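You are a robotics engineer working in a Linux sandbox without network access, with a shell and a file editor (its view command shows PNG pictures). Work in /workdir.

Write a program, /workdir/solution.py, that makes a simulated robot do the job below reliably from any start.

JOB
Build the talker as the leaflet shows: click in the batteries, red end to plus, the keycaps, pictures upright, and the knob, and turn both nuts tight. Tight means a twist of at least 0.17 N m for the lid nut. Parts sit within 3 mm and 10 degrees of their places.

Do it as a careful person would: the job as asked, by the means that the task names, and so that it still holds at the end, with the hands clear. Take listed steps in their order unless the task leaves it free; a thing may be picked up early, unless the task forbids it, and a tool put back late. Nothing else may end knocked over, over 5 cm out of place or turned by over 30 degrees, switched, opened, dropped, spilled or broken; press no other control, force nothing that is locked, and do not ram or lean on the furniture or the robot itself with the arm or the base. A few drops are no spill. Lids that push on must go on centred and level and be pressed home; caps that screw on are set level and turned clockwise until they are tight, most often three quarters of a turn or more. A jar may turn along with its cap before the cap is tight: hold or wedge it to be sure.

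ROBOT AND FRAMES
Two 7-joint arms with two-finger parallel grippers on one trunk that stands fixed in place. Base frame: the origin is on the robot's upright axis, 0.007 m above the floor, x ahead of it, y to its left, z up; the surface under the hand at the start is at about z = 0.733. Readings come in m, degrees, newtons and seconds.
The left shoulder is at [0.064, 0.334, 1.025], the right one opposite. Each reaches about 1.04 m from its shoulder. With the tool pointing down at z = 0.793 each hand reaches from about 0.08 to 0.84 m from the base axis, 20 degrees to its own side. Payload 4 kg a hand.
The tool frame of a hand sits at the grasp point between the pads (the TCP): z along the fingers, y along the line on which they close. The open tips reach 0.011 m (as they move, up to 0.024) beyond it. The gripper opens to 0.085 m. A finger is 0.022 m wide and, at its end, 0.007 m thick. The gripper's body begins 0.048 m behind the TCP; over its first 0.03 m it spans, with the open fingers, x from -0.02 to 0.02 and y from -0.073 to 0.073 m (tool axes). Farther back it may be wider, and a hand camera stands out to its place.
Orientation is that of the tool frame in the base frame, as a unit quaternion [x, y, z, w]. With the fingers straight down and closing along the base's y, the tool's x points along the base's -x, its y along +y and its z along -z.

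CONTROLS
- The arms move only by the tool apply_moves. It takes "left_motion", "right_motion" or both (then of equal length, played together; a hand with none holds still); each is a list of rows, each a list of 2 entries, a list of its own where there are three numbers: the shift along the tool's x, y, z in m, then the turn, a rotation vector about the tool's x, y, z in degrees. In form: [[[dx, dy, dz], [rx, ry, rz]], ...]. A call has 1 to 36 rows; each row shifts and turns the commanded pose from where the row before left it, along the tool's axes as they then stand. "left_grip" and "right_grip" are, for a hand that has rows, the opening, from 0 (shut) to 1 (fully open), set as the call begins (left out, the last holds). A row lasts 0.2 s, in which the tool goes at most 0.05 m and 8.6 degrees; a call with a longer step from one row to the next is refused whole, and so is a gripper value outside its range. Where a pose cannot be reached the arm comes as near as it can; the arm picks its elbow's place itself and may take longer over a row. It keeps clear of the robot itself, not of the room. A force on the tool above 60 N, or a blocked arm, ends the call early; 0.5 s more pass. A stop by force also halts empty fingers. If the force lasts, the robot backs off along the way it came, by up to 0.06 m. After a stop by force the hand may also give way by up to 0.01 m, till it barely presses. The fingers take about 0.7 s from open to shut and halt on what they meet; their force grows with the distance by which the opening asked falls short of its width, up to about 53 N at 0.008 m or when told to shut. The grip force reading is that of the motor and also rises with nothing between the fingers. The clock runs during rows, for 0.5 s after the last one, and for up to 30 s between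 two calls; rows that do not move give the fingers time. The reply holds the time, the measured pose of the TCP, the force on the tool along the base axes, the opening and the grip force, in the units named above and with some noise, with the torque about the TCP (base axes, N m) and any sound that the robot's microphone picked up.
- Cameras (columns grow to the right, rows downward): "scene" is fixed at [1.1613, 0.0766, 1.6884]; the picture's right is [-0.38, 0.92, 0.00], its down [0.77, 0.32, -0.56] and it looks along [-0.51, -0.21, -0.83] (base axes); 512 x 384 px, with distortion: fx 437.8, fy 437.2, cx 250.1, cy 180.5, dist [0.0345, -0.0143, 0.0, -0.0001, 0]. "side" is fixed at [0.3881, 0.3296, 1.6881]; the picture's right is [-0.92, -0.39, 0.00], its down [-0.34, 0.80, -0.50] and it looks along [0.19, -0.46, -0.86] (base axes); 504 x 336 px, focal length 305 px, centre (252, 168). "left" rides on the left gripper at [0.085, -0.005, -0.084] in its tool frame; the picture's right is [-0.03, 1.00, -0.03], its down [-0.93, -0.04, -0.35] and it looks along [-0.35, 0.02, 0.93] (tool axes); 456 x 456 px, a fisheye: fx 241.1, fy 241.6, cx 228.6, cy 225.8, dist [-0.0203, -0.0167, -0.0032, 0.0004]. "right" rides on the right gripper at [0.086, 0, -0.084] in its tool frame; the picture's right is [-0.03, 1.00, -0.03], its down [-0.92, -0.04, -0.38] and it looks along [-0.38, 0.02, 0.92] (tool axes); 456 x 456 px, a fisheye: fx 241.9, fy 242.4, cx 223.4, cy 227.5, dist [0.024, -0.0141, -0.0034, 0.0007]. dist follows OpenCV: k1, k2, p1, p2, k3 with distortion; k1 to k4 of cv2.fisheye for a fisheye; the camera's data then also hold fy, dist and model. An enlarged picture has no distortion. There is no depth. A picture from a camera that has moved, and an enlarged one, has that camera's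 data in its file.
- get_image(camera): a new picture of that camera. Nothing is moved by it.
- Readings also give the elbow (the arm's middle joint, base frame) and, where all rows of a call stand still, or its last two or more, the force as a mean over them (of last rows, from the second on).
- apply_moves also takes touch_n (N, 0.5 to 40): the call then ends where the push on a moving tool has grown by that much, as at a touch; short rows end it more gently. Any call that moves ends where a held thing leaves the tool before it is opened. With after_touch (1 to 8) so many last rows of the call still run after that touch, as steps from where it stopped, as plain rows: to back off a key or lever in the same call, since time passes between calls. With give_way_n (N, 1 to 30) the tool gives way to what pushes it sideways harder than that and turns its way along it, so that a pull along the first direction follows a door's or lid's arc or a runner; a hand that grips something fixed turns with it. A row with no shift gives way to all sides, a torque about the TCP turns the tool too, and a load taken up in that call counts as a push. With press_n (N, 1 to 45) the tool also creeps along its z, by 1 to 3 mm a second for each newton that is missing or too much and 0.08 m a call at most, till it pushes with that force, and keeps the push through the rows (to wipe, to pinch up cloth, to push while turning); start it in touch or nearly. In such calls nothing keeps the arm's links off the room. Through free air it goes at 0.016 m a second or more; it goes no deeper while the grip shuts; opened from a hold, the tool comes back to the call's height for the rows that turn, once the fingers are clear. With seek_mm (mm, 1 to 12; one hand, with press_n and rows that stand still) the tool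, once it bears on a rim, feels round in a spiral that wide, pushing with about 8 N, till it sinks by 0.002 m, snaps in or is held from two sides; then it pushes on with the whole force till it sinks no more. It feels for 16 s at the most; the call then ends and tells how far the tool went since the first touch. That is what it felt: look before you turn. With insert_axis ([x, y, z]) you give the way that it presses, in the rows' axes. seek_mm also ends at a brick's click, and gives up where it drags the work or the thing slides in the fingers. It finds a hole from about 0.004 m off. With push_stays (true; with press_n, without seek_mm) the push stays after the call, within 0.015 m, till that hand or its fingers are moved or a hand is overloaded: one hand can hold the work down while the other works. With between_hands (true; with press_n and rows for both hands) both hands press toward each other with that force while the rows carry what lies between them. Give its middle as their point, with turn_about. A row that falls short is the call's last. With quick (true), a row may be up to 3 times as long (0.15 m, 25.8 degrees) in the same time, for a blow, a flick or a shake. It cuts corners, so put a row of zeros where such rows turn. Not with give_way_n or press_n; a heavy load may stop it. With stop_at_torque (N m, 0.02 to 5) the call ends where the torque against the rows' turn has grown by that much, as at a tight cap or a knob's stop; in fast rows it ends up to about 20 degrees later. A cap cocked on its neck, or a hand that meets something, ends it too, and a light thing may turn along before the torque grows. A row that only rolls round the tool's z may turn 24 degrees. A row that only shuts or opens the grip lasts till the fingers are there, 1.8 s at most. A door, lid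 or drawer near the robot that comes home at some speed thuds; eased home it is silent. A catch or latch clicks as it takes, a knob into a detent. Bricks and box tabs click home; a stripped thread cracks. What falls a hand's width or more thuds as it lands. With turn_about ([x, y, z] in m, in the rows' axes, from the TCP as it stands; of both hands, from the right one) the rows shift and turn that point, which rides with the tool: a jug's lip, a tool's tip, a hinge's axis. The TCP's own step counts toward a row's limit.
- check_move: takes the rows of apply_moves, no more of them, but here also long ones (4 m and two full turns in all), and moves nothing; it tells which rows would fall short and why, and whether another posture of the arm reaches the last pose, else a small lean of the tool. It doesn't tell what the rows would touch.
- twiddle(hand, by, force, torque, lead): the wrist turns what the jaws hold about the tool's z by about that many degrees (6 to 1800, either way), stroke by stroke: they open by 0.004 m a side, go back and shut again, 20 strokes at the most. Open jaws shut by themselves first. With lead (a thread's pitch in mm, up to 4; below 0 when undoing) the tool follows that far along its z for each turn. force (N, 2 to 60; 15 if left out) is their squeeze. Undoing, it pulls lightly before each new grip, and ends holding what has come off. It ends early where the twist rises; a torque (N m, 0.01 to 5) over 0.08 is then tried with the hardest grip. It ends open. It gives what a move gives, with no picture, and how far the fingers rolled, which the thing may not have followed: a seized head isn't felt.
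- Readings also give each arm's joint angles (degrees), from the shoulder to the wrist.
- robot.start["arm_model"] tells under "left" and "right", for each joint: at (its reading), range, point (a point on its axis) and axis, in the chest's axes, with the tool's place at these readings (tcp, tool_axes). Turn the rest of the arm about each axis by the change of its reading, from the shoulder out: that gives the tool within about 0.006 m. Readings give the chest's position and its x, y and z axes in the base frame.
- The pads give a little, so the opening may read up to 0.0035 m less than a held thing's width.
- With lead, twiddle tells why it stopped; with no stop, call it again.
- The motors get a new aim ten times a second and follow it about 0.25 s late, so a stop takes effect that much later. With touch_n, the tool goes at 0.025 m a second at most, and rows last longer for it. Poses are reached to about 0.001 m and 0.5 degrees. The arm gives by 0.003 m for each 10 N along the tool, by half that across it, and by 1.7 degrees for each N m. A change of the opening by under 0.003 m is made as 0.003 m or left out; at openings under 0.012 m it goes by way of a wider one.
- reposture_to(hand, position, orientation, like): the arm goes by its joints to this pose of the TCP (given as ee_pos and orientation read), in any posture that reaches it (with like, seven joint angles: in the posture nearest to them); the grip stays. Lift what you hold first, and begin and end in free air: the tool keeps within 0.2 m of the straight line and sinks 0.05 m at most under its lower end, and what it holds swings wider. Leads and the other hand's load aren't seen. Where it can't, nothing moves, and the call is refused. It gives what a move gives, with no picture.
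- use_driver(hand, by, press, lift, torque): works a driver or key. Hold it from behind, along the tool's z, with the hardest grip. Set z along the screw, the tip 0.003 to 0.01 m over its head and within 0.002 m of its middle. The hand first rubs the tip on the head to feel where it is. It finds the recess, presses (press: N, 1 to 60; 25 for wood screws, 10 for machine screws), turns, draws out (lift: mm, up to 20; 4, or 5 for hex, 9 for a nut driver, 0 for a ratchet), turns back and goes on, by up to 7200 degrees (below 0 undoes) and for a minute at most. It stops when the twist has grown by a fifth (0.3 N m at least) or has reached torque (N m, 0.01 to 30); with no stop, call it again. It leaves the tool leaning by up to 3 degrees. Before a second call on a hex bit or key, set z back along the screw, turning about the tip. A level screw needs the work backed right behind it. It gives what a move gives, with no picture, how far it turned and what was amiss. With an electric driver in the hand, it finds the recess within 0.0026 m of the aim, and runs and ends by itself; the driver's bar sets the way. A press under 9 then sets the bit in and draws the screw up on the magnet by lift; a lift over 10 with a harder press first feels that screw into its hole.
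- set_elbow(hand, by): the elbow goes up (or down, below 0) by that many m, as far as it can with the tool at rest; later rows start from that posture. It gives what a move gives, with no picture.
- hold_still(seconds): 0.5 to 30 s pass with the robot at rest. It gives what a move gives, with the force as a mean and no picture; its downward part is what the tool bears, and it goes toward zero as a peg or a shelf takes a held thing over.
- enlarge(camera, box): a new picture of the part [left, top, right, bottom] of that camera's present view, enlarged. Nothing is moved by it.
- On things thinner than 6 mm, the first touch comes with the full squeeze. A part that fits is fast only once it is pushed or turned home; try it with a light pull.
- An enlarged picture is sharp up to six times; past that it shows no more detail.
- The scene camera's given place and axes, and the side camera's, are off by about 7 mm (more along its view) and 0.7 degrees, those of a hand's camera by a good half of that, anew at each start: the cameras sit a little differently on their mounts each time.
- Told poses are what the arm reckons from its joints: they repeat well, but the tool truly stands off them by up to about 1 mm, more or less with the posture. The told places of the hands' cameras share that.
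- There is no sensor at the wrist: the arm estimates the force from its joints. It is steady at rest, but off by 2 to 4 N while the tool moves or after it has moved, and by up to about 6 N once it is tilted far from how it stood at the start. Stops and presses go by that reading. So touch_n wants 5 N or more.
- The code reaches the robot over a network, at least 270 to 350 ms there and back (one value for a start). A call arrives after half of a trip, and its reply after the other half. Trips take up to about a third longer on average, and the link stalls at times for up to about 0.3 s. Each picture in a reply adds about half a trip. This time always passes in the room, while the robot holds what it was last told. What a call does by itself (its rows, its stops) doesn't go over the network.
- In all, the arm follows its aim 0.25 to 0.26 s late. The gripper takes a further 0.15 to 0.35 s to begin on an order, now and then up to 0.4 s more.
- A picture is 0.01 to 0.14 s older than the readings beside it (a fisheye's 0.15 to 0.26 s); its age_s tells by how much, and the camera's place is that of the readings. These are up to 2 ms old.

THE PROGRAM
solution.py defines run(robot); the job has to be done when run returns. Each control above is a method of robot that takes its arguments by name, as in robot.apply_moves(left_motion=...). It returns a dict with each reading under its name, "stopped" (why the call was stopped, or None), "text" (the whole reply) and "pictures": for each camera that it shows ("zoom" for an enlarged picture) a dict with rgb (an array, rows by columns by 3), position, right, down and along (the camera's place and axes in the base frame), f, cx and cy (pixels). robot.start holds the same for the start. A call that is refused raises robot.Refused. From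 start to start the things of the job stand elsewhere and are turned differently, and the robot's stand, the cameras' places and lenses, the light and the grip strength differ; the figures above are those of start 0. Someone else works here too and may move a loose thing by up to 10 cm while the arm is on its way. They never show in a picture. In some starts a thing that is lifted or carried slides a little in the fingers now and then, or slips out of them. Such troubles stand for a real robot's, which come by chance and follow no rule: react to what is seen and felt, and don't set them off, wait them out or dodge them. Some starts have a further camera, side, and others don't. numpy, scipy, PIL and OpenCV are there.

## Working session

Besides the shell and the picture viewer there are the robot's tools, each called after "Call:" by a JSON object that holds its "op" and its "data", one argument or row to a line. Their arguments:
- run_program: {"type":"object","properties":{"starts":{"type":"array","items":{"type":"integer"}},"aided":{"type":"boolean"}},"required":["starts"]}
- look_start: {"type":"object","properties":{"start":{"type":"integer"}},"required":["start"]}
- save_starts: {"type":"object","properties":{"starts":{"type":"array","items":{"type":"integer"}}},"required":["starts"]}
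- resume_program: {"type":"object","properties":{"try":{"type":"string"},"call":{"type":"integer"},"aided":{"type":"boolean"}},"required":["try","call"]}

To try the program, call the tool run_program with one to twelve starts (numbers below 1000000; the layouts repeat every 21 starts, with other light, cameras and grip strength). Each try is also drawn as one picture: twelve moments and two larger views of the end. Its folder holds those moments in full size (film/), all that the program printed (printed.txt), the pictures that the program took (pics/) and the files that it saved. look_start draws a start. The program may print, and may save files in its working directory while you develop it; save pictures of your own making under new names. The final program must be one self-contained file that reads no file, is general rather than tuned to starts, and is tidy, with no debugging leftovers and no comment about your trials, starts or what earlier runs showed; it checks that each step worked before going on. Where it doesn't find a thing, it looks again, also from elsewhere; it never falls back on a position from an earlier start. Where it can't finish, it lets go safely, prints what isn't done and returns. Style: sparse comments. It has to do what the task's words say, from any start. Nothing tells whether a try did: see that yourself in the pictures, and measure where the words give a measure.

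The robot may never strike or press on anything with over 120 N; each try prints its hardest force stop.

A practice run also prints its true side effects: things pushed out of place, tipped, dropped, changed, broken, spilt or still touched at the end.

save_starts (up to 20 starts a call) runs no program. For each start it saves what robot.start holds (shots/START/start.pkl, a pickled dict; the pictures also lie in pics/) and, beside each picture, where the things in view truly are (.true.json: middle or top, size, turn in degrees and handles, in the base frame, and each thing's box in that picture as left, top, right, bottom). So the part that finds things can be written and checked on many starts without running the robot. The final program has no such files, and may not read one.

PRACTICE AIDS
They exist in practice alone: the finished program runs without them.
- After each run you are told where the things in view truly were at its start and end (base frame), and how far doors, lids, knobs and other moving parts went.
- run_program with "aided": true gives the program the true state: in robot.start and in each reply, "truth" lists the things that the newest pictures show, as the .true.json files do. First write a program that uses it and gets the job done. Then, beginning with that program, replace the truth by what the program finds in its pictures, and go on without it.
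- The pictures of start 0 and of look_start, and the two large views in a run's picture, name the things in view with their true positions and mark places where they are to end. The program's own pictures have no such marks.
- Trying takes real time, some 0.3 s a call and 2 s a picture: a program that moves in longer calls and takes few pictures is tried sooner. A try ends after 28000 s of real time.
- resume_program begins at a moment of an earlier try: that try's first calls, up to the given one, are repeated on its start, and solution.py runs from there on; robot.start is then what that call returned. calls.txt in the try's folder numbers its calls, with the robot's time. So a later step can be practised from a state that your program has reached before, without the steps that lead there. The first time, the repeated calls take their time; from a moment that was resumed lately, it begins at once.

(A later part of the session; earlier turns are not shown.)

```bash
cd /workdir && cat src/30_vision.py
```

```text
# ---------------------------------------------------------------- fitting shapes to pictures

LYING = (5, 5, 1.0, 0.02, 0.02, 10)
LOOSE = (5, 5, 3.0, 3, 3, 10)


class View:
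    """An enlarged picture with its camera; screens are (pose, boxes) that hide things in it."""

    def __init__(self, picture, mount_error, screens=()):
        self.told = camera_pose(picture)
        self.pose = self.told @ mount_error
        self.focal = picture['f']
        self.centre = np.array([picture['cx'], picture['cy']]) - 0.5
        self.rgb = np.asarray(picture['rgb'], np.uint8)
        self.size = np.array(self.rgb.shape[1::-1])
        self.screens = list(screens)
        self.image = cv2.GaussianBlur(16 * np.sqrt(self.rgb + np.float32(10)), (0, 0), 0.9)
        self.blurred = functools.cache(lambda ratio: cv2.GaussianBlur(self.image, (0, 0), ratio / 2))
        self.grain = np.median(norm(np.diff(self.image[::4], axis=1), axis=2))

    @property
    def eye(self):
        return self.pose[:3, 3]

    def project(self, points):
        local = (points - self.eye) @ self.pose[:3, :3]
        return local[..., :2] / np.maximum(local[..., 2:], 1) * self.focal + self.centre

    def pixel_size(self, point):
        return abs((point - self.eye) @ self.pose[:3, 2]) / self.focal

    def shows(self, points):
        spots = self.project(points)
        clear = ((spots > 3) & (spots < self.size - 4)).all(1)
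        for pose, boxes in self.screens:
            clear &= ~hidden(moved(inv(pose), points), moved(inv(pose), self.eye), boxes)
        return clear

    def flatten(self, points, image):
        """Samples the image at a grid of points; also tells which of them are in clear view."""
        clear = np.zeros(self.rgb.shape[:2], np.uint8)
        clear[2:-2, 2:-2] = 1
        for pose, boxes in self.screens:
            for box in boxes:
                hull = cv2.convexHull(self.project(moved(pose, corners(box))).astype(np.int32))
                cv2.fillConvexPoly(clear, hull, 0)
        spots = self.project(points).astype(np.float32)
        return (cv2.remap(image, spots, None, cv2.INTER_LINEAR, borderMode=cv2.BORDER_REPLICATE),
                cv2.remap(clear, spots, None, cv2.INTER_NEAREST) > 0)

    def edge_field(self, plane, half, step):
        """Edge directions on a plane: two channels without their sense, two from dark to bright."""
        ticks = np.arange(-half, half + 1) * step
        x, y = np.meshgrid(ticks, ticks)
        ratio = step / self.pixel_size(plane[:3, 3])
        image = self.blurred(round(ratio)) if ratio > 1.5 else self.image
        patch, clear = self.flatten(moved(plane, np.dstack([x, y, 0 * x])), image)
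        gy, gx = np.gradient(patch, axis=(0, 1))
        power = (gx * gx + gy * gy).sum(2)
        floor = max(9 * np.median(power), 2.0 * min(ratio, 3)) + 0.15 * cv2.dilate(power, np.ones((5, 5)))
        lx, ly = gx.sum(2), gy.sum(2)
        length = np.sqrt(lx * lx + ly * ly + 3 * floor)
        field = np.array([(gx * gx - gy * gy).sum(2) / (power + floor),
                          2 * (gx * gy).sum(2) / (power + floor), lx / length, ly / length])
        return (field * clear).astype(np.float32)

    def search(self, shape, guess, reach, turns, step, coarse=True, count=1):
        """Slides and turns the shape in its own plane; gives the best scores with their poses."""
        plane = guess @ flat(z=shape.face)
        half, slide = int(1.25 * shape.radius / step) + 2, int(np.ceil(reach / step))
        field = self.edge_field(plane, half + slide, step)
        eye = moved(inv(plane), self.eye)
        best, best_turn = np.zeros((2, 2 * slide + 1, 2 * slide + 1), np.float32)
        for turn in turns:
            pose = guess @ flat(yaw=turn)
            edges = shape.seen_from(moved(inv(pose), self.eye), coarse)
            if len(edges) < 12:
                continue
            points = moved(inv(plane) @ pose, [edges[:, :3], edges[:, :3] + 0.1 * edges[:, 3:6]])
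            points = eye[:2] + (points[..., :2] - eye[:2]) * eye[2] / (eye[2] - points[..., 2:])
            tx, ty = unit(points[1] - points[0]).T
            shade = edges[:, 6]
            weights = np.c_[(ty * ty - tx * tx) * (shade == 0), -2 * tx * ty * (shade == 0),
                            -ty * shade, tx * shade]
            cells = np.clip(np.rint(points[0] / step).astype(int) + half, 0, 2 * half)
            stamp = np.zeros((4, 2 * half + 1, 2 * half + 1), np.float32)
            np.add.at(stamp, (slice(None), cells[:, 1], cells[:, 0]), weights.T / len(edges))
            scores = sum(cv2.matchTemplate(*pair, cv2.TM_CCORR) for pair in zip(field, stamp))
            best_turn[scores > best] = turn
            best = np.maximum(best, scores)
        found = []
        for _ in range(count):
            _, score, _, cell = cv2.minMaxLoc(best)
            turn = float(best_turn[cell[::-1]])
            found.append((score, guess @ flat(*(np.array(cell) - slide) * step, 0, turn)))
            cv2.circle(best, cell, half // 2, 0, -1)
        return found

    def match(self, shape, pose, reach):
        """Pairs the shape's visible edge samples with the nearest edges in the picture."""
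        edges = shape.seen_from(moved(inv(pose), self.eye))
        edges = edges[self.shows(moved(pose, edges[:, :3]))]
        if len(edges) < 12:
            return np.zeros((0, 7)), np.zeros((0, 2)), np.zeros((0, 2)), edges
        spots = self.project(moved(pose, edges[:, :3]))
        along = unit(self.project(moved(pose, edges[:, :3] + 0.1 * edges[:, 3:6])) - spots)
        across = np.c_[along[:, 1], -along[:, 0]]
        ticks = np.arange(-reach - 1, reach + 1.1, 0.5)
        probes = spots[:, None] + ticks[:, None] * across[:, None]
        lanes = [sampled(self.image, probes + side * along[:, None]) for side in (-1.5, 0, 1.5)]
        profile, askew = sum(lanes) / 3, norm(lanes[2] - lanes[0], axis=2)[:, 2:-2]
        slope = profile[:, 2:] - profile[:, :-2]
        strength = norm(slope, axis=2) * (slope.sum(2) * edges[:, 6:] >= 0)
        before, here, after = strength[:, :-2], strength[:, 1:-1], strength[:, 2:]
        least = max(1.5, 2.5 * self.grain)
        merit = np.minimum(here, 5 * least) * np.exp(-1.4 * (ticks[2:-2] / reach) ** 2)
        merit *= (here >= before) & (here > after) & (here > least) & (askew < 1.2 * here)
        found = merit.max(1) > 0
        pick = np.arange(len(edges)), merit.argmax(1)
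        bend = before[pick] - 2 * here[pick] + after[pick] - 1e-6
        offset = ticks[2:-2][pick[1]] + 0.25 * (before[pick] - after[pick]) / bend
        targets = spots + across * offset[:, None]
        return edges[found], targets[found], across[found], edges

    def refine(self, shape, guess, slack):
        """Gives the share of the visible edges that fit, and the fitted pose."""
        pivot = flat(z=shape.face)
        change = np.zeros(6)

        def pose_of(six):
            return guess @ pivot @ nudge(six) @ inv(pivot)

        for reach in (4, 2.5, 2):
            edges, targets, across, visible = self.match(shape, pose_of(change), reach)
            if len(edges) < 30:
                return 0.0, guess

            def misfit(six):
                return ((self.project(moved(pose_of(six), edges[:, :3])) - targets) * across).sum(1)

            change = robust_fit(misfit, change, slack, reach / 3)
        fitting = edges[abs(misfit(change)) < (1.0 if shape.big else 1.6)]
        share, telling = len(fitting) / len(visible), np.count_nonzero(visible[:, 6])
        if telling and not shape.big:
            share = min(share, np.count_nonzero(fitting[:, 6]) / telling + 0.15)
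        return share * self.has_colours(shape, pose_of(change)), pose_of(change)

    def has_colours(self, shape, pose):
        if shape is not CELL:
            return True
        spots = self.project(moved(pose, [[(x, y, 6) for y in (-4, 0, 4)] for x in (17, 3, -17)]))
        red = (sampled(self.image, spots) @ (1, -0.5, -0.5)).max(1)
        return red[0] > max(red[1:]) + 25

    def locate(self, shape, guess, reach, swing, slack=LYING):
        """Finds the shape within reach and swing of a guess; gives the fit's share and the pose."""
        pixel = self.pixel_size(guess[:3, 3])
        step = max(shape.radius / (80 if shape.big else 32), pixel)
        swing = min(swing, shape.period / 2)
        pose = guess
        for coarse in (True, False):
            angle = np.degrees(1.8 * step / shape.radius)
            turns = np.linspace(-swing, swing, 2 * int(np.ceil(swing / angle)) + 1)
            pose = self.search(shape, pose, reach, turns, step, coarse)[0][1]
            reach, step = 3 * step, max(step / 3, pixel)
            swing = swing if shape.round else min(swing, angle)
        return best_of(self.refine(shape, start, slack) for start in (pose, guess))

    def hunt(self, shape, height):
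        """Looks all over the picture for a shape that lies at that height."""
        step = 4.0 if shape.big else shape.radius / 16 + 0.1
        turns = [0] if shape.round else np.arange(0, shape.period, 4 if shape.big else 9)
        leads = []
        for x, y in itertools.product((-80, 110, 300, 490), (-480, -290, -95, 95, 290, 480)):
            middle = flat(self.eye[0] + x, self.eye[1] + y, height)
            leads += self.search(shape, middle, 98, turns, step, count=1 if shape.big else 2)
        leads.sort(key=lambda lead: -lead[0])
        if shape.big:
            leads = [(score, raised(pose, z)) for score, pose in leads[:2] for z in (-8, 0, 8)]
        fit = best_of(self.locate(shape, pose, 4 * step, 10) for _, pose in leads[:6])
        return fit if shape.big else best_of(self.locate(shape, fit[1] @ flat(yaw=turn), 12, 10)
                                             for turn in (0, 90, 180, 270))


def best_of(fits):
    return max(fits, key=lambda fit: fit[0])


def sampled(image, spots):
    return cv2.remap(np.asarray(image, np.float32), spots.astype(np.float32), None, cv2.INTER_CUBIC,
                     borderMode=cv2.BORDER_REPLICATE).clip(0)


def camera_pose(picture):
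    axes = np.array([picture['right'], picture['down'], picture['along']]).T
    return frame(np.array(picture['position']) * 1000, Rotation.from_matrix(axes).as_matrix())


def robust_fit(misfit, start, slack, scale):
    """Gauss-Newton steps that discount outliers; slack is each unknown's expected size."""
    values, prior = np.array(start, float), 1 / np.square(np.array(slack, float))
    for _ in range(4):
        error = misfit(values)
        slopes = np.array([(misfit(values + 1e-3 * axis) - error) * 1e3
                           for axis in np.eye(len(values))])
        weighted = slopes / (1 + (error / scale) ** 2) ** 2
        values -= np.linalg.solve(weighted @ slopes.T + np.diag(prior),
                                  weighted @ error + prior * values)
    return values


def fit_mount(sightings, shape):
    """From fits of one still shape in several views: the camera's mount error and the pose."""
    matches = [(view, *view.match(shape, pose, 2)[:3]) for view, pose in sightings]
    first = sightings[0][1]
    guess = flat(*first[:3, 3], yaw_of(first))

    def misfit(values):
        errors = []
        for (view, edges, targets, across), sag in zip(matches, values[12:].reshape(-1, 3)):
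            view.pose = frame(sag) @ view.told @ nudge(values[:6])
            spots = view.project(moved(guess @ nudge(values[6:12]), edges[:, :3]))
            errors.append(((spots - targets) * across).sum(1))
        return np.concatenate(errors)

    slack = [4, 4, 4, 0.5, 0.5, 0.5, 20, 20, 20, 0.05, 0.05, 5] + [0.25] * 3 * len(matches)
    values = np.zeros(len(slack))
    for scale in (100, 3, 0.7):
        values = robust_fit(misfit, values, slack, scale)
    return nudge(values[:6]), guess @ nudge(values[6:12]), abs(values[12:]).max()
```

```bash
cd /workdir && cat src/40_arm.py; cat dev/dbg.py dev/load.py dev/maps.py dev/lg.sh
```

```text
# ---------------------------------------------------------------- the arms

UPPER_ARM, FOREARM, HAND = 420.8, 314.4, 309.5
OPEN = 85.0
STILL = [[0, 0, 0], [0, 0, 0]]


def tool(place, spin, tilt=0.0):
    """Fingers down and camera toward spin, then the fingers tilted toward the camera's side."""
    return flat(*place, spin) @ FLIP @ turned(y=tilt)


def lean_and_spin(pose):
    lean = unit(np.cross(pose[:3, 2], UP)) * (180 - tilt_of(pose))
    return lean, yaw_of(turned(*-lean) @ pose)


def tip_depth(width):
    return np.sqrt(57.5 ** 2 - (width / 2 - 5.5) ** 2) - 33


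def finger_boxes(width):
    half, tip = width / 2, tip_depth(width)
    boxes = [block(0, 0, 40, width + 62, -80, tip - 52)]
    for side in (-1, 1):
        boxes += [block(0, side * (half + 3.5), 22, 7, tip - 7, tip),
                  block(0, side * (half + 7), 22, 14, tip - 39, tip - 7),
                  block(0, side * (half + 16), 30, 32, tip - 52, tip - 37)]
    return boxes


def fisheye_spots(picture, camera, points):
    local = moved(inv(camera), points)
    off = np.hypot(local[..., 0], local[..., 1]) + 1e-9
    angle = np.arctan2(off, local[..., 2])
    bent = angle * np.polyval([*picture['dist'][::-1], 1], angle ** 2)
    return (local[..., :2] * (bent / off)[..., None] * (picture['f'], picture['fy'])
            + (picture['cx'], picture['cy']))


class Arm:
    def __init__(self, robot, side):
        self.robot, self.side = robot, side
        self.sign = 1 if side == 'right' else -1
        self.shoulder = 1000 * np.array(robot.start['chest position']) + (60, -330 * self.sign, 0)
        self.read(robot.start)
        self.aim = self.pose
        self.lens = robot.get_image(camera=side)['pictures'][side]
        self.mount = inv(self.pose) @ camera_pose(self.lens)
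        self.mount_error = np.eye(4)
        self.load = []

    def read(self, reply):
        def reading(name):
            return np.array(reply[f'{self.side}_{name}'])

        self.pose = frame(1000 * reading('ee_pos'), Rotation.from_quat(reading('orientation')).as_matrix())
        self.width = 1000 * float(reading('width'))
        self.force, self.torque = reading('ft_force'), reading('wrist_torque')
        self.joints = reading('joint angles')
        return reply

    def heading(self, point):
        return bearing(point[:2] - self.shoulder[:2])

    def posture(self, pose, stretch=720):
        """The joint angles for a pose with the elbow straight up, or None if out of reach."""
        wrist = pose[:3, 3] - HAND * pose[:3, 2] - self.shoulder
        if not 330 < norm(wrist) < stretch or wrist[0] < 150:
            return None
        elbow = np.arccos((wrist @ wrist - UPPER_ARM ** 2 - FOREARM ** 2) / (2 * UPPER_ARM * FOREARM))
        lift = (np.arctan2(norm(wrist[:2]), wrist[2])
                - np.arctan2(FOREARM * np.sin(elbow), UPPER_ARM + FOREARM * np.cos(elbow)))
        swing, lift, elbow = bearing(wrist), np.degrees(lift), np.degrees(elbow)
        rest = turned(y=-lift - elbow) @ flat(yaw=-swing) @ pose
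        twist, bend, roll = bearing(rest[:2, 2]), tilt_of(rest), bearing(rest[2, :2])
        if abs(twist) > 75 or not 12 < bend < 112 or abs(roll) > 160:
            return None
        return np.array([self.sign * swing, lift, 0, elbow, -self.sign * twist, bend, self.sign * roll])

    def reaches(self, *poses):
        return all(self.posture(pose) is not None for pose in poses)

    def reposture(self, pose):
        self.read(self.robot.reposture_to(
            hand=self.side, position=list(pose[:3, 3] / 1000), like=list(self.posture(pose)),
            orientation=list(Rotation.from_matrix(pose[:3, :3]).as_quat())))
        self.aim = self.pose

    def steps(self, start, end, speed):
        """Poses from start to end, turning the way that keeps the wrist off its stop."""
        ends = []
        for pose in (start, end):
            lean, spin = lean_and_spin(pose)
            heading = self.heading(pose[:3, 3] - HAND * pose[:3, 2])
            ends.append([*pose[:3, 3], *lean, heading + wrap(spin - heading)])
        way = np.subtract(ends[1], ends[0])
        count = int(max(5 * norm(way[:3]) / speed, (norm(way[3:6]) + abs(way[6])) / 8.4)) + 1
        return [frame(step[:3]) @ turned(*step[3:6]) @ flat(yaw=step[6]) @ FLIP
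                for step in np.linspace(*ends, count + 1)[1:]]

    def play(self, rows, width=None, **options):
        options[f'{self.side}_motion'] = rows
        if width is not None:
            options[f'{self.side}_grip'] = float(np.clip(width / OPEN, 0, 1))
        reply = self.read(self.robot.apply_moves(**options))
        lag = six_of(inv(self.aim) @ self.pose)
        lost = reply['stopped'] or 'press_n' in options or norm(lag[:3]) > 3 or norm(lag[3:]) > 2
        self.aim = self.pose if lost else self.aim @ nudge(0.25 * lag)
        return reply

    def move(self, *targets, speed=240, rest=1, **options):
        poses = [self.aim]
        for target in targets:
            poses += self.steps(poses[-1], target, speed)
        poses += [poses[-1]] * rest
        for first in range(0, len(poses) - 1, 36):
            part = poses[first:first + 37]
            rows = [six_of(inv(a) @ b) for a, b in zip(part, part[1:])]
            self.aim = part[-1]
            reply = self.play([[list(row[:3] / 1000), list(row[3:])] for row in rows], **options)
            if reply['stopped']:
                break
        return reply

    def go(self, *targets, **options):
        """A move through free air, which has to arrive."""
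        stopped = self.move(*targets, **options)['stopped']
        if stopped or norm(self.pose[:3, 3] - targets[-1][:3, 3]) > 15:
            raise Trouble(f'the {self.side} hand did not arrive: {stopped}')

    def settle(self, target, within=0.5):
        for _ in range(3):
            if norm(self.pose[:2, 3] - target[:2, 3]) < within:
                break
            self.go(target, rest=0)

    def grip(self, width):
        return self.play([STILL], width)

    def screens(self):
        return [(self.pose, finger_boxes(self.width))] + [
            (self.pose @ held, [box]) for held, box in self.load]

    def look(self, point, radius):
        """An enlarged picture of a ball in space."""
        camera = self.pose @ self.mount @ self.mount_error
        ray = unit(point - camera[:3, 3])
        side = unit(np.cross(ray, camera[:3, 1]))
        rim = point + radius * np.array([side, -side, np.cross(ray, side), np.cross(side, ray)])
        spots = fisheye_spots(self.lens, camera, rim)
        size = self.lens['rgb'].shape[0]
        half = int(np.clip(np.ptp(spots, axis=0).max() / 2, size / 12, size / 3))
        left, top = np.clip(spots.mean(0), half + 20, size - half - 20).astype(int) - half
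        picture = self.enlarge((left, top, left + 2 * half, top + 2 * half))
        return View(picture, self.mount_error, self.screens())

    def enlarge(self, box):
        box = np.clip(box, 0, self.lens['rgb'].shape[0]).astype(int).tolist()
        return self.robot.enlarge(camera=self.side, box=box)['pictures']['zoom']

    def scan(self):
        """One wide, sharp picture, pasted together from enlarged ones at one exposure."""
        tile, focal, centre = 380, 760.0, np.array([760.0, 740.0])
        whole = self.robot.get_image(camera=self.side)['pictures'][self.side]
        rgb = np.zeros((3 * tile, 4 * tile, 3), np.uint8)
        for top, left in itertools.product(range(0, 3 * tile, tile), range(0, 4 * tile, tile)):
            rows, columns = np.mgrid[top:top + tile, left:left + tile]
            slopes = (np.dstack([columns, rows]) + 0.5 - centre) / focal
            spots = fisheye_spots(whole, np.eye(4), np.dstack([slopes, np.ones_like(rows)]))
            part = self.enlarge([*spots.min((0, 1)) - 2, *spots.max((0, 1)) + 3])
            sharp = sampled(part['rgb'], slopes * part['f'] + (part['cx'], part['cy']) - 0.5)
            gain = np.median((sampled(whole['rgb'], spots - 0.5) + 1) / (sharp + 1), (0, 1))
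            rgb[rows, columns] = np.clip(sharp * gain, 0, 255)
        return View(dict(whole, rgb=rgb, f=focal, cx=centre[0], cy=centre[1]),
                    self.mount_error, self.screens())

    def viewpoint(self, point, distance, spin, tilt):
        """The tool pose whose camera looks at the point from that distance."""
        pose = tool((0, 0, 0), spin, tilt)
        return frame(point - moved(pose @ self.mount, (0, 0, distance))) @ pose
# ---- dev only
import pickle,time,re
np.set_printoptions(suppress=True,precision=2,linewidth=200)
def ps(T): return f"[{T[0,3]:.2f} {T[1,3]:.2f} {T[2,3]:.2f} yaw {yaw_of(T):.2f} tilt {min(tilt_of(T),180-tilt_of(T)):.2f}]"
def log(*a):
    with open('log.txt','a') as f: print(*a,file=f)
def shape_name(sh):
    for k,v in {**globals(),**KEYCAPS}.items():
        if v is sh: return k
    return 'other'
_T0=time.time();_N=[0];_Z=[0];_CALL=[0]
def overlay(v,shape,T,txt):
    im=v.rgb.copy()
    e=shape.seen_from(moved(inv(T),v.eye));P=moved(T,e[:,:3]);P=P[v.shows(P)]
    for u in v.project(P): cv2.circle(im,(int(u[0]*16),int(u[1]*16)),12,(255,0,255),-1,cv2.LINE_AA,4)
    cv2.putText(im,txt,(4,16),0,.5,(255,255,0),1)
    return im
_locate=View.locate
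def locate(self,shape,guess,reach,swing,slack=LYING):
    q,T=_locate(self,shape,guess,reach,swing,slack)
    _N[0]+=1;n=shape_name(shape)
    log(f'   fit{_N[0]} {n} q={q:.2f}',ps(T),'d',six_of(inv(guess)@T))
    cv2.imwrite(f'fit{_N[0]:03d}_{n}.jpg',overlay(self,shape,T,f'{_N[0]} {n} {q:.2f}')[...,::-1],[1,92])
    with open('fits.pkl','ab') as f: pickle.dump(dict(n=_N[0],shape=n,call=self.call,fix=inv(self.told)@self.pose,screens=self.screens,guess=guess,reach=reach,swing=swing,slack=slack,q=q,T=T),f)
    return q,T
View.locate=locate
_vinit=View.__init__
def vinit(self,picture,*a,**k):
    _vinit(self,picture,*a,**k);self.call=picture.get('call')
View.__init__=vinit
TRUTH={}
class Spy:
    def __init__(s,robot):
        s._r=robot;s.start=robot.start;s.Refused=robot.Refused;s.note(robot.start)
    def note(s,o):
        if o.get('truth'):
            for n in {t['name'] for t in o['truth']}: TRUTH[n]=[t for t in o['truth'] if t['name']==n]
    def __getattr__(s,name):
        def f(**k):
            _CALL[0]+=1
            o=getattr(s._r,name)(**k);s.note(o)
            if name=='enlarge': o['pictures']['zoom']['call']=_Z[0];_Z[0]+=1
            h=k.get('hand') or ('left' if 'left_motion' in k else 'right')
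            if h+'_ee_pos' in o:
                T=frame(np.array(o[h+'_ee_pos'])*1e3,Rotation.from_quat(o[h+'_orientation']).as_matrix())
                opt={a:(len(b) if 'motion' in a else b if isinstance(b,bool) else np.round(b,3).tolist()) for a,b in k.items() if a not in('hand','like','position','orientation')}
                ex={a:b for a,b in o.items() if not a.startswith(('left_','right_','chest','left joints','right joints')) and a not in('text','time_s','truth','pictures') and b}
                log(_CALL[0],o['time_s'],f'({time.time()-_T0:.0f})',name[:5],h[0],*[f'{a.split("_")[-1] if a.startswith(h) else a}={b}' for a,b in opt.items()],ps(T),'F',o[h+'_ft_force'],'M',o[h+'_wrist_torque'],'w',round(o[h+'_width']*1e3,1),o[h+'_finger_force'],'j3,7',o[h+'_joint angles'][2],o[h+'_joint angles'][6],ex or '',[l for l in o['text'].split('\n') if ':' not in l and l.strip()] or '')
            return o
        return f
def true_pose(t,z): return flat(t['centre'][0]*1e3,t['centre'][1]*1e3,z,t['yaw'])

_scan=Arm.scan;_S=[0]
def scan(self):
    v=_scan(self);_S[0]+=1
    cv2.imwrite(f'scan{_S[0]}.png',v.rgb[...,::-1])
    pickle.dump(dict(side=self.side,told=v.told,fix=self.mount_error,f=v.focal,c=v.centre+.5,screens=v.screens),open(f'scan{_S[0]}.pkl','wb'))
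    log('scan',_S[0],f'({time.time()-_T0:.0f})')
    return v
Arm.scan=scan
import glob,os
_d=os.path.dirname(os.path.abspath(__file__))
for _f in sorted(glob.glob(_d+'/../src/*.py')): exec(compile(open(_f).read(),_f,'exec'))
import pickle,time
np.set_printoptions(suppress=True,precision=2,linewidth=200)
def save(f,im): cv2.imwrite(f,im[...,::-1])
def overlay(v,shape,T,s=1,txt=''):
    im=cv2.resize(v.rgb,None,fx=s,fy=s,interpolation=cv2.INTER_CUBIC)
    if shape is not None:
        e=shape.seen_from(moved(inv(T),v.eye));P=moved(T,e[:,:3]);P=P[v.shows(P)]
        for u in (v.project(P)+.5)*s-.5: cv2.circle(im,(int(u[0]*16),int(u[1]*16)),14,(255,0,255),-1,cv2.LINE_AA,4)
    cv2.putText(im,txt,(4,16),0,.5,(255,255,0),1)
    return im
def sheet(ims,cols,f='/tmp/m.png'):
    H=max(i.shape[0] for i in ims);W=max(i.shape[1] for i in ims)
    M=np.zeros(((len(ims)+cols-1)//cols*H,min(cols,len(ims))*W,3),np.uint8)
    for k,i in enumerate(ims): M[k//cols*H:k//cols*H+i.shape[0],k%cols*W:k%cols*W+i.shape[1]]=i
    save(f,M)
def ps(T): return f"[{T[0,3]:.2f} {T[1,3]:.2f} {T[2,3]:.2f} yaw {yaw_of(T):.2f} tilt {tilt_of(T):.2f}]"
import json
SH={'CASE':CASE,'LID':LID,'BOARD':BOARD,'CELL':CELL,'SPEAKER':SPEAKER,'NUT':NUT,'KNOB':KNOB,**KEYCAPS}
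def rundir(n): return glob.glob(f'/workdir/runs/{n:03d}_*')[0]
def picture(n,call,cam='zoom'):
    if n==10: call=[int(l.split()[0]) for l in open(rundir(n)+'/calls.txt') if 'enlarge' in l].index(call)
    b=sorted(glob.glob(f'{rundir(n)}/pics/*_{cam}.png'),key=lambda f:int(f.split('/')[-1].split('_')[0]))[call][:-4]
    p=json.load(open(b+'.json'));p['rgb']=cv2.imread(b+'.png')[...,::-1].copy();return p
def fits(n):
    out={}
    with open(rundir(n)+'/fits.pkl','rb') as f:
        while True:
            try: d=pickle.load(f)
            except EOFError: return out
            d['run']=n;out[d['n']]=d
def view_of(d): return View(picture(d['run'],d['call']),d['fix'],d['screens'])
def scan_of(d,k):
    p=pickle.load(open(f'{d}/scan{k}.pkl','rb'));T=p['told']
    return View(dict(rgb=cv2.imread(f'{d}/scan{k}.png')[...,::-1].copy(),right=T[:3,0],down=T[:3,1],along=T[:3,2],position=T[:3,3]/1e3,f=p['f'],cx=p['c'][0],cy=p['c'][1]),p['fix'],p['screens'])
from load import *
import json
def things(s):
    th={}
    for f in glob.glob(f'/workdir/shots/{s}/pics/*.true.json'):
        for t in json.load(open(f))['things']:
            th[(t['name'],tuple(t['centre']))]=t
    return list(th.values())
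if __name__=='__main__':
  ims=[]
  k=0.32
  def P(x,y): return (int((800-y)*k),int((1100-x)*k))
  for s in range(21):
    th=things(s)
    if not th: continue
    im=np.full((int(780*k),int(1600*k),3),255,np.uint8)
    for y in(330,-330):
        cv2.circle(im,P(60,y),int(715*k),(0,160,0),1);cv2.circle(im,P(60,y),int(860*k),(200,200,0),1)
    o=''
    for t in th:
        T=flat(t['centre'][0]*1e3,t['centre'][1]*1e3,0,t['yaw']);w,d=np.array(t['size'][:2])*500
        pts=moved(T,[(-w,-d,0),(w,-d,0),(w,d,0),(-w,d,0)])
        col={'talker case':(0,160,160),'talker lid':(130,130,130),'switch board':(0,120,0),'battery rest':(255,0,255),'battery':(255,0,0)}.get(t['name'],(0,0,255) if 'keycap' in t['name'] else (0,0,0))
        cv2.polylines(im,[np.array([P(*p[:2]) for p in pts])],True,col,1,cv2.LINE_AA)
        if t['name']=='talker case':
            for q in STUDS+SLOTS+[RING,SHAFT]:
                p=moved(T,[(*q,0)])[0];cv2.circle(im,P(*p[:2]),2,(0,0,0),-1)
                o+='%4.0f/%4.0f '%(np.hypot(p[0]-60,p[1]-330),np.hypot(p[0]-60,p[1]+330))
    print(s,o,' far:',[(t['name'][:9],int(min(np.hypot(t['centre'][0]*1e3-60,abs(t['centre'][1]*1e3)-330),9999))) for t in th if np.hypot(t['centre'][0]*1e3-60,abs(t['centre'][1]*1e3)-330)>710])
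    cv2.putText(im,str(s),(4,16),0,.6,(0,0,0),1);im[-1]=0;im[:,-1]=0
    ims.append(im)
  sheet(ims,3)
#!/bin/bash
sed -e 's/ j3,7 [-0-9. ]*/ /' -e 's/apply r motion=//' -e 's/insert_axis=[^]]*]//' -e 's/  */ /g' /workdir/runs/$1_*/log.txt
```

```bash
cd /workdir/dev && python3 maps.py && cat x3.py x5.py x6.py x7.py t3b.py
```

```text
0  768/ 674  840/ 579  855/ 695  875/ 669  839/ 722  896/ 649   far: [('speaker', 764), ('switch bo', 779), ('talker li', 752)]
1  748/ 784  613/ 601  745/ 705  708/ 650  782/ 757  676/ 600   far: [('talker li', 710), ('battery', 856), ('more keyc', 815), ('help keyc', 825)]
4  717/ 724  834/ 677  812/ 769  845/ 756  784/ 784  877/ 748   far: [('switch bo', 817), ('talker li', 710), ('battery', 804), ('drink key', 719), ('eat keyca', 748)]
5  656/ 758  767/ 698  751/ 797  782/ 781  725/ 816  812/ 769   far: [('talker ca', 717), ('switch bo', 752), ('talker li', 711), ('battery', 742)]
6  714/ 678  819/ 611  808/ 714  837/ 695  783/ 734  866/ 683   far: [('speaker', 817), ('talker li', 785), ('more keyc', 723), ('lid nut', 722)]
8  722/ 792  774/ 680  803/ 804  818/ 773  793/ 836  834/ 748   far: [('talker ca', 741), ('switch bo', 868)]
9  637/ 862  673/ 736  713/ 866  723/ 831  708/ 901  735/ 801   far: [('switch bo', 852), ('volume kn', 761)]
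10  648/ 815  749/ 751  741/ 853  769/ 835  717/ 872  797/ 822   far: [('speaker', 727), ('switch bo', 711), ('talker li', 713), ('drink key', 845)]
11  706/ 727  806/ 657  799/ 762  827/ 742  776/ 783  854/ 728   far: [('speaker', 803), ('switch bo', 714), ('talker li', 807)]
12  689/ 748  753/ 638  774/ 761  791/ 731  761/ 792  811/ 706   far: [('switch bo', 864), ('battery', 735), ('lid nut', 713)]
13  813/ 671  878/ 575  898/ 692  916/ 666  884/ 719  935/ 645   far: [('talker li', 758), ('battery', 742), ('lid nut', 711)]
14  763/ 690  858/ 620  855/ 724  882/ 705  833/ 745  908/ 692   far: [('switch bo', 793), ('more keyc', 728), ('lid nut', 750)]
15  679/ 830  492/ 713  622/ 733  567/ 695  673/ 770  518/ 663   far: [('switch bo', 761), ('battery', 773), ('eat keyca', 763), ('lid nut', 781)]
16  732/ 643  865/ 616  829/ 696  866/ 689  796/ 707  902/ 686   far: [('switch bo', 814), ('talker li', 763), ('drink key', 764), ('lid nut', 713)]
17  621/ 856  726/ 802  714/ 899  743/ 884  690/ 916  772/ 873   far: [('speaker', 845), ('switch bo', 834), ('lid nut', 795)]
18  823/ 718  864/ 603  902/ 728  913/ 697  894/ 760  927/ 671   far: [('speaker', 744), ('switch bo', 779), ('talker li', 751)]
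19  861/ 853  689/ 685  828/ 763  779/ 712  875/ 812  735/ 665   far: [('talker ca', 762), ('switch bo', 793)]
20  898/ 847  718/ 689  856/ 755  804/ 706  905/ 802  757/ 662   far: [('talker ca', 760), ('switch bo', 750), ('talker li', 710)]
Z=733.3
def grasp(x,y,tipz,spin,w,tilt=0): return tool((x,y,tipz),spin,tilt)@flat(z=-tip_depth(w))
def best(A,gs,*poses):
    gs=[g for g in gs if A.reaches(*[p@g for p in poses],*[raised(p@g,50) for p in poses])]
    return min(gs,key=lambda g:5*(180-tilt_of(g))+max(abs(A.posture(p@g)[6]) for p in poses))
def pick(A,shape,T,G,w):
    A.go(raised(T@G,70),raised(T@G,40),width=w+22)
    q,T2=A.look(T[:3,3]+shape.face*UP,shape.radius+10).locate(shape,T,5,5)
    T=T2 if shape.period>90 else flat(*T2[:3,3],yaw_of(T))
    A.go(T@G,speed=80);A.grip(0)
    held=inv(A.pose)@T2
    A.go(raised(T@G,60))
    return held,T2
def align(A,shape,held,G,ref,refT,rel,up=35):
    A.go(raised(refT@rel@G,up))
    q,P=A.look((A.pose@held)[:3,3]+shape.face*UP,shape.radius+8).locate(shape,A.pose@held,4,5,LOOSE)
    held=inv(A.pose)@P;A.load=[(held,shape.box)]
    q,refT=A.look(refT[:3,3],ref.radius).locate(ref,refT,5,3);A.load=[]
    goal=refT@rel
    T=flat(*goal[:3,3],yaw_of(goal)-yaw_of(P) if shape.period>90 else 0)@flat(*-P[:3,3])@A.pose
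    log('goal',ps(T))
    return T,refT
def seat(A,T,h,force,rows=6):
    A.go(raised(T,h),speed=100);A.settle(raised(T,h))
    A.move(raised(T,-3),speed=20)
    if force: A.play([STILL]*rows,press_n=force,insert_axis=list(-A.pose[2,:3]))
    log('left',A.pose[:3,3]-T[:3,3])
def leave(A,T,w):
    A.grip(w+7);A.move(raised(T,45));A.go(raised(T,45),width=70)
def check(A,shape,ref,refT,rel):
    q,P=A.look((refT@rel)[:3,3]+shape.face*UP,shape.radius+10).locate(shape,refT@rel,5,15,LOOSE)
    q,C=A.look(refT[:3,3],ref.radius).locate(ref,refT,5,3)
    log('REL',six_of(inv(C)@P));return P,C

def roll(A,deg,n,**k): return A.play([[[0,0,0],[0,0,deg]]]*n+[STILL]*2,**k)
def run(robot):
    robot=Spy(robot)
    R=Arm(robot,'right')
    R.mount_error=nudge(np.array(FIXR))
    lid=flat(663,-263.6,745.8,-109.1)
    for k,(xy,stud) in enumerate(zip([(521,-163),(765,-367)],STUDS)):
        log('== nut')
        b=flat(*xy,Z,-109);rel=flat(*stud,19.6)
        G=grasp(0,0,3,180,24)
        held,_=pick(R,NUT,b,G,24)
        T,lid=align(R,NUT,held,G,LID,lid,rel,30)
        R.look((lid@rel)[:3,3],20)
        R.go(raised(T,11),speed=100);R.settle(raised(T,11))
        R.move(raised(T,-1),touch_n=5);log('left',R.pose[:3,3]-T[:3,3])
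        R.play([STILL]*4,press_n=6);log('left',R.pose[:3,3]-T[:3,3])
        if k==0:
            for i in range(6):
                roll(R,15,6,press_n=6,stop_at_torque=0.3);log('left',R.pose[:3,3]-T[:3,3])
                o=roll(R,15,6,press_n=6,stop_at_torque=0.3);log('left',R.pose[:3,3]-T[:3,3])
                if o['stopped']: break
                R.grip(34);roll(R,-22.5,8);R.grip(0)
        else:
            for i in range(2):
                o=R.read(robot.twiddle(hand='right',by=1800,lead=1.0,force=25,torque=0.25));log(o['text'][-600:]);log('left',R.pose[:3,3]-T[:3,3])
            R.aim=R.pose
        leave(R,R.pose,27)
        _,lid=check(R,NUT,LID,lid,rel)
    log('== knob')
    b=flat(427,-547,Z,-109);rel=flat(*SHAFT,21)
    G=grasp(0,0,5,120,26)
    held,_=pick(R,KNOB,b,G,26)
    T,lid=align(R,KNOB,held,G,LID,lid,rel,30)
    R.look((lid@rel)[:3,3],20)
    seat(R,T,13,35);leave(R,T,28);check(R,KNOB,LID,lid,rel)
Z=733.3
def grasp(x,y,tipz,spin,w,tilt=0): return tool((x,y,tipz),spin,tilt)@flat(z=-tip_depth(w))
def best(A,gs,*poses):
    gs=[g for g in gs if A.reaches(*[p@g for p in poses],*[raised(p@g,50) for p in poses])]
    return min(gs,key=lambda g:5*(180-tilt_of(g))+max(abs(A.posture(p@g)[6]) for p in poses))
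def pick(A,shape,T,G,w):
    A.go(raised(T@G,70),raised(T@G,40),width=w+22)
    q,T2=A.look(T[:3,3]+shape.face*UP,shape.radius+10).locate(shape,T,5,5)
    T=T2 if shape.period>90 else flat(*T2[:3,3],yaw_of(T))
    A.go(T@G,speed=80);A.grip(0)
    held=inv(A.pose)@T2
    A.go(raised(T@G,60))
    return held,T2
def align(A,shape,held,G,ref,refT,rel,up=35):
    A.go(raised(refT@rel@G,up))
    q,P=A.look((A.pose@held)[:3,3]+shape.face*UP,shape.radius+8).locate(shape,A.pose@held,4,5,LOOSE)
    held=inv(A.pose)@P;A.load=[(held,shape.box)]
    q,refT=A.look(refT[:3,3],ref.radius).locate(ref,refT,5,3);A.load=[]
    goal=refT@rel
    T=flat(*goal[:3,3],yaw_of(goal)-yaw_of(P) if shape.period>90 else 0)@flat(*-P[:3,3])@A.pose
    log('goal',ps(T))
    return T,refT
def seat(A,T,h,force,rows=6):
    A.go(raised(T,h),speed=100);A.settle(raised(T,h))
    A.move(raised(T,-3),speed=20)
    if force: A.play([STILL]*rows,press_n=force,insert_axis=list(-A.pose[2,:3]))
    log('left',A.pose[:3,3]-T[:3,3])
def leave(A,T,w):
    A.grip(w+7);A.move(raised(T,45));A.go(raised(T,45),width=70)
def check(A,shape,ref,refT,rel):
    q,P=A.look((refT@rel)[:3,3]+shape.face*UP,shape.radius+10).locate(shape,refT@rel,5,15,LOOSE)
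    q,C=A.look(refT[:3,3],ref.radius).locate(ref,refT,5,3)
    log('REL',six_of(inv(C)@P));return P,C

def roll(A,deg,n,**k): return A.play([[[0,0,0],[0,0,deg]]]*n+[STILL]*2,**k)

def tw(R,**k):
    o=R.read(R.robot.twiddle(hand='right',**k));R.aim=R.pose
    log('TEXT',[l for l in o['text'].split('\n') if not l.startswith(('left_','right_','chest','time'))]);return o

def run(robot):
    robot=Spy(robot)
    R=Arm(robot,'right');L=Arm(robot,'left')
    R.mount_error=nudge(np.array(FIXR))
    lid=flat(663.8,-263.4,746.1,-108.75)
    log('== nut')
    b=flat(765,-367,Z,-109);rel=flat(*STUDS[1],19.6)
    G=grasp(0,0,3,25,24)
    held,_=pick(R,NUT,b,G,24)
    T,lid=align(R,NUT,held,G,LID,lid,rel,30)
    R.go(raised(T,11),speed=100);R.settle(raised(T,11))
    R.move(raised(T,-1),touch_n=5);log('left',R.pose[:3,3]-T[:3,3])
    tw(R,by=50,lead=1.0);log('left',R.pose[:3,3]-T[:3,3])
    R.go(raised(T,7),raised(T,7)@flat(yaw=-150))
    tw(R,by=1800,lead=0.05,torque=0.08);log('left',R.pose[:3,3]-T[:3,3])
    R.go(raised(T,30),width=50)
    _,lid=check(R,NUT,LID,lid,rel)
    p=moved(lid,(-94,-60,19.6));H=grasp(*p[:2],p[2]+11*np.sin(np.radians(30)),L.heading(p),0,30)
    L.go(raised(H,80),raised(H,3),width=0)
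    L.play([STILL]*5,press_n=8,push_stays=True,insert_axis=list(-L.pose[2,:3]))
    _,lid=check(R,NUT,LID,lid,rel)
    T=lid@rel@G
    for tq in (0.25,0.25,0.35,0.5,0.7,1.0):
        R.go(T,width=33,speed=80)
        tw(R,by=50,lead=1.0,torque=tq)
        R.go(raised(R.pose,30),raised(T,30),width=40)
        _,lid=check(R,NUT,LID,lid,rel);T=lid@rel@G
    L.move(raised(H,60));L.go(raised(H,80),tool((380,280,950),0))
    log('== knob')
    b=flat(427,-547,Z,-109);rel=flat(*SHAFT,21)
    G=grasp(0,0,5,120,26)
    R.go(raised(R.pose,60))
    held,_=pick(R,KNOB,b,G,26)
    T,lid=align(R,KNOB,held,G,LID,lid,rel,30)
    R.look((lid@rel)[:3,3],20)
    R.go(raised(T,13),speed=100);R.settle(raised(T,13))
    R.move(raised(T,-3),touch_n=5);log('left',R.pose[:3,3]-T[:3,3])
    for f in (10,20,30,40):
        o=R.play([STILL]*6,press_n=f);log('left',R.pose[:3,3]-T[:3,3])
    leave(R,T,28);check(R,KNOB,LID,lid,rel)
Z=733.3
def grasp(x,y,tipz,spin,w,tilt=0): return tool((x,y,tipz),spin,tilt)@flat(z=-tip_depth(w))
def best(A,gs,*poses):
    gs=[g for g in gs if A.reaches(*[p@g for p in poses],*[raised(p@g,50) for p in poses])]
    return min(gs,key=lambda g:5*(180-tilt_of(g))+max(abs(A.posture(p@g)[6]) for p in poses))
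def pick(A,shape,T,G,w):
    A.go(raised(T@G,70),raised(T@G,40),width=w+22)
    q,T2=A.look(T[:3,3]+shape.face*UP,shape.radius+10).locate(shape,T,5,5)
    T=T2 if shape.period>90 else flat(*T2[:3,3],yaw_of(T))
    A.go(T@G,speed=80);A.grip(0)
    held=inv(A.pose)@T2
    A.go(raised(T@G,60))
    return held,T2
def align(A,shape,held,G,ref,refT,rel,up=35):
    A.go(raised(refT@rel@G,up))
    q,P=A.look((A.pose@held)[:3,3]+shape.face*UP,shape.radius+8).locate(shape,A.pose@held,4,5,LOOSE)
    held=inv(A.pose)@P;A.load=[(held,shape.box)]
    q,refT=A.look(refT[:3,3],ref.radius).locate(ref,refT,5,3);A.load=[]
    goal=refT@rel
    T=flat(*goal[:3,3],yaw_of(goal)-yaw_of(P) if shape.period>90 else 0)@flat(*-P[:3,3])@A.pose
    log('goal',ps(T))
    return T,refT
def seat(A,T,h,force,rows=6):
    A.go(raised(T,h),speed=100);A.settle(raised(T,h))
    A.move(raised(T,-3),speed=20)
    if force: A.play([STILL]*rows,press_n=force,insert_axis=list(-A.pose[2,:3]))
    log('left',A.pose[:3,3]-T[:3,3])
def leave(A,T,w):
    A.grip(w+7);A.move(raised(T,45));A.go(raised(T,45),width=70)
def check(A,shape,ref,refT,rel):
    q,P=A.look((refT@rel)[:3,3]+shape.face*UP,shape.radius+10).locate(shape,refT@rel,5,15,LOOSE)
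    q,C=A.look(refT[:3,3],ref.radius).locate(ref,refT,5,3)
    log('REL',six_of(inv(C)@P));return P,C

def roll(A,deg,n,**k): return A.play([[[0,0,0],[0,0,deg]]]*n+[STILL]*2,**k)

def tw(R,**k):
    o=R.read(R.robot.twiddle(hand='right',**k));R.aim=R.pose
    log('TEXT',[l for l in o['text'].split('\n') if not l.startswith(('left_','right_','chest','time'))]);return o

def run(robot):
    robot=Spy(robot)
    R=Arm(robot,'right');L=Arm(robot,'left')
    R.mount_error=nudge(np.array(FIXR))
    lid=flat(663.8,-263.4,746.1,-108.75)
    log('== nut')
    b=flat(765,-367,Z,-109);rel=flat(*STUDS[1],19.6)
    G=grasp(0,0,3,25,24)
    T=tool((621.9,-349,794.05),66)
    roll(R,-260/12,12);R.aim=R.pose
    R.go(raised(T,30),width=50)
    _,lid=check(R,NUT,LID,lid,rel)
    p=moved(lid,(-94,-60,19.6));H=grasp(*p[:2],p[2]+11*np.sin(np.radians(30)),L.heading(p),0,30)
    L.go(raised(H,80),raised(H,3),width=0)
    L.play([STILL]*5,press_n=8,push_stays=True,insert_axis=list(-L.pose[2,:3]))
    _,lid=check(R,NUT,LID,lid,rel)
    T=lid@rel@G
    for tq in (0.25,0.25,0.35,0.5,0.7,1.0):
        for i in range(8):
            R.go(T,width=33,speed=80)
            if tw(R,by=50,lead=1.0,torque=tq)['stopped'] or tq>0.3: break
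        R.go(raised(R.pose,30),raised(T,30),width=40)
        _,lid=check(R,NUT,LID,lid,rel);T=lid@rel@G
    L.move(raised(H,60));L.go(raised(H,80),tool((380,280,950),0))
    log('== knob')
    b=flat(427,-547,Z,-109);rel=flat(*SHAFT,21)
    G=grasp(0,0,5,120,26)
    R.go(raised(R.pose,60))
    held,_=pick(R,KNOB,b,G,26)
    T,lid=align(R,KNOB,held,G,LID,lid,rel,30)
    R.look((lid@rel)[:3,3],20)
    R.go(raised(T,13),speed=100);R.settle(raised(T,13))
    R.move(raised(T,-3),touch_n=5);log('left',R.pose[:3,3]-T[:3,3])
    for f in (10,20,30,40):
        o=R.play([STILL]*6,press_n=f);log('left',R.pose[:3,3]-T[:3,3])
    leave(R,T,28);check(R,KNOB,LID,lid,rel)

def run(robot):
    robot=Spy(robot)
    R=Arm(robot,'right');L=Arm(robot,'left')
    R.reposture(tool((510,-300,1170),0,22));L.reposture(tool((510,210,1170),0,22))
    R.scan();L.scan()
from load import *
from maps import things
import sys
NM={'CASE':'talker case','LID':'talker lid','BOARD':'switch board','CELL':'battery','SPEAKER':'speaker','NUT':'lid nut','KNOB':'volume knob'}
for d in sys.argv[1:]:
    s=int(d.split('start')[1]);th=things(s%21);vs=[scan_of(d,k) for k in(1,2)];t0=time.time();o=''
    for n in ['CASE','LID','BOARD','no','CELL','CELL','NUT','NUT','KNOB']+['-CELL','-NUT','-KNOB','-no']:
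        sh=SH[n.strip('-')];f=[v.hunt(sh,740+sh.rest) for v in vs];q,T=best_of(f)
        e=min([(norm(T[:2,3]-np.array(t['centre'][:2])*1e3),0 if sh.round else wrap(yaw_of(T)-t['yaw'])) for t in th if t['name']==NM.get(n,n+' keycap')],default=(0,0))
        o+=f"{n[:5]} {f[0][0]*100:.0f}/{f[1][0]*100:.0f}"+(f" ERR{e[0]:.0f},{e[1]:.0f}" if e[0]>20 or abs(e[1])>5 else '')+(f' z{T[2,3]:.0f}' if n in('CASE','LID') else '')+', '
        if n[0]!='-':
            for v in vs: v.screens.append((T,grown(sh.solids,2)))
    print(s,f'{time.time()-t0:.0f}s',th[0]['foot_top_z'][0] if th else '',o,flush=True)
```

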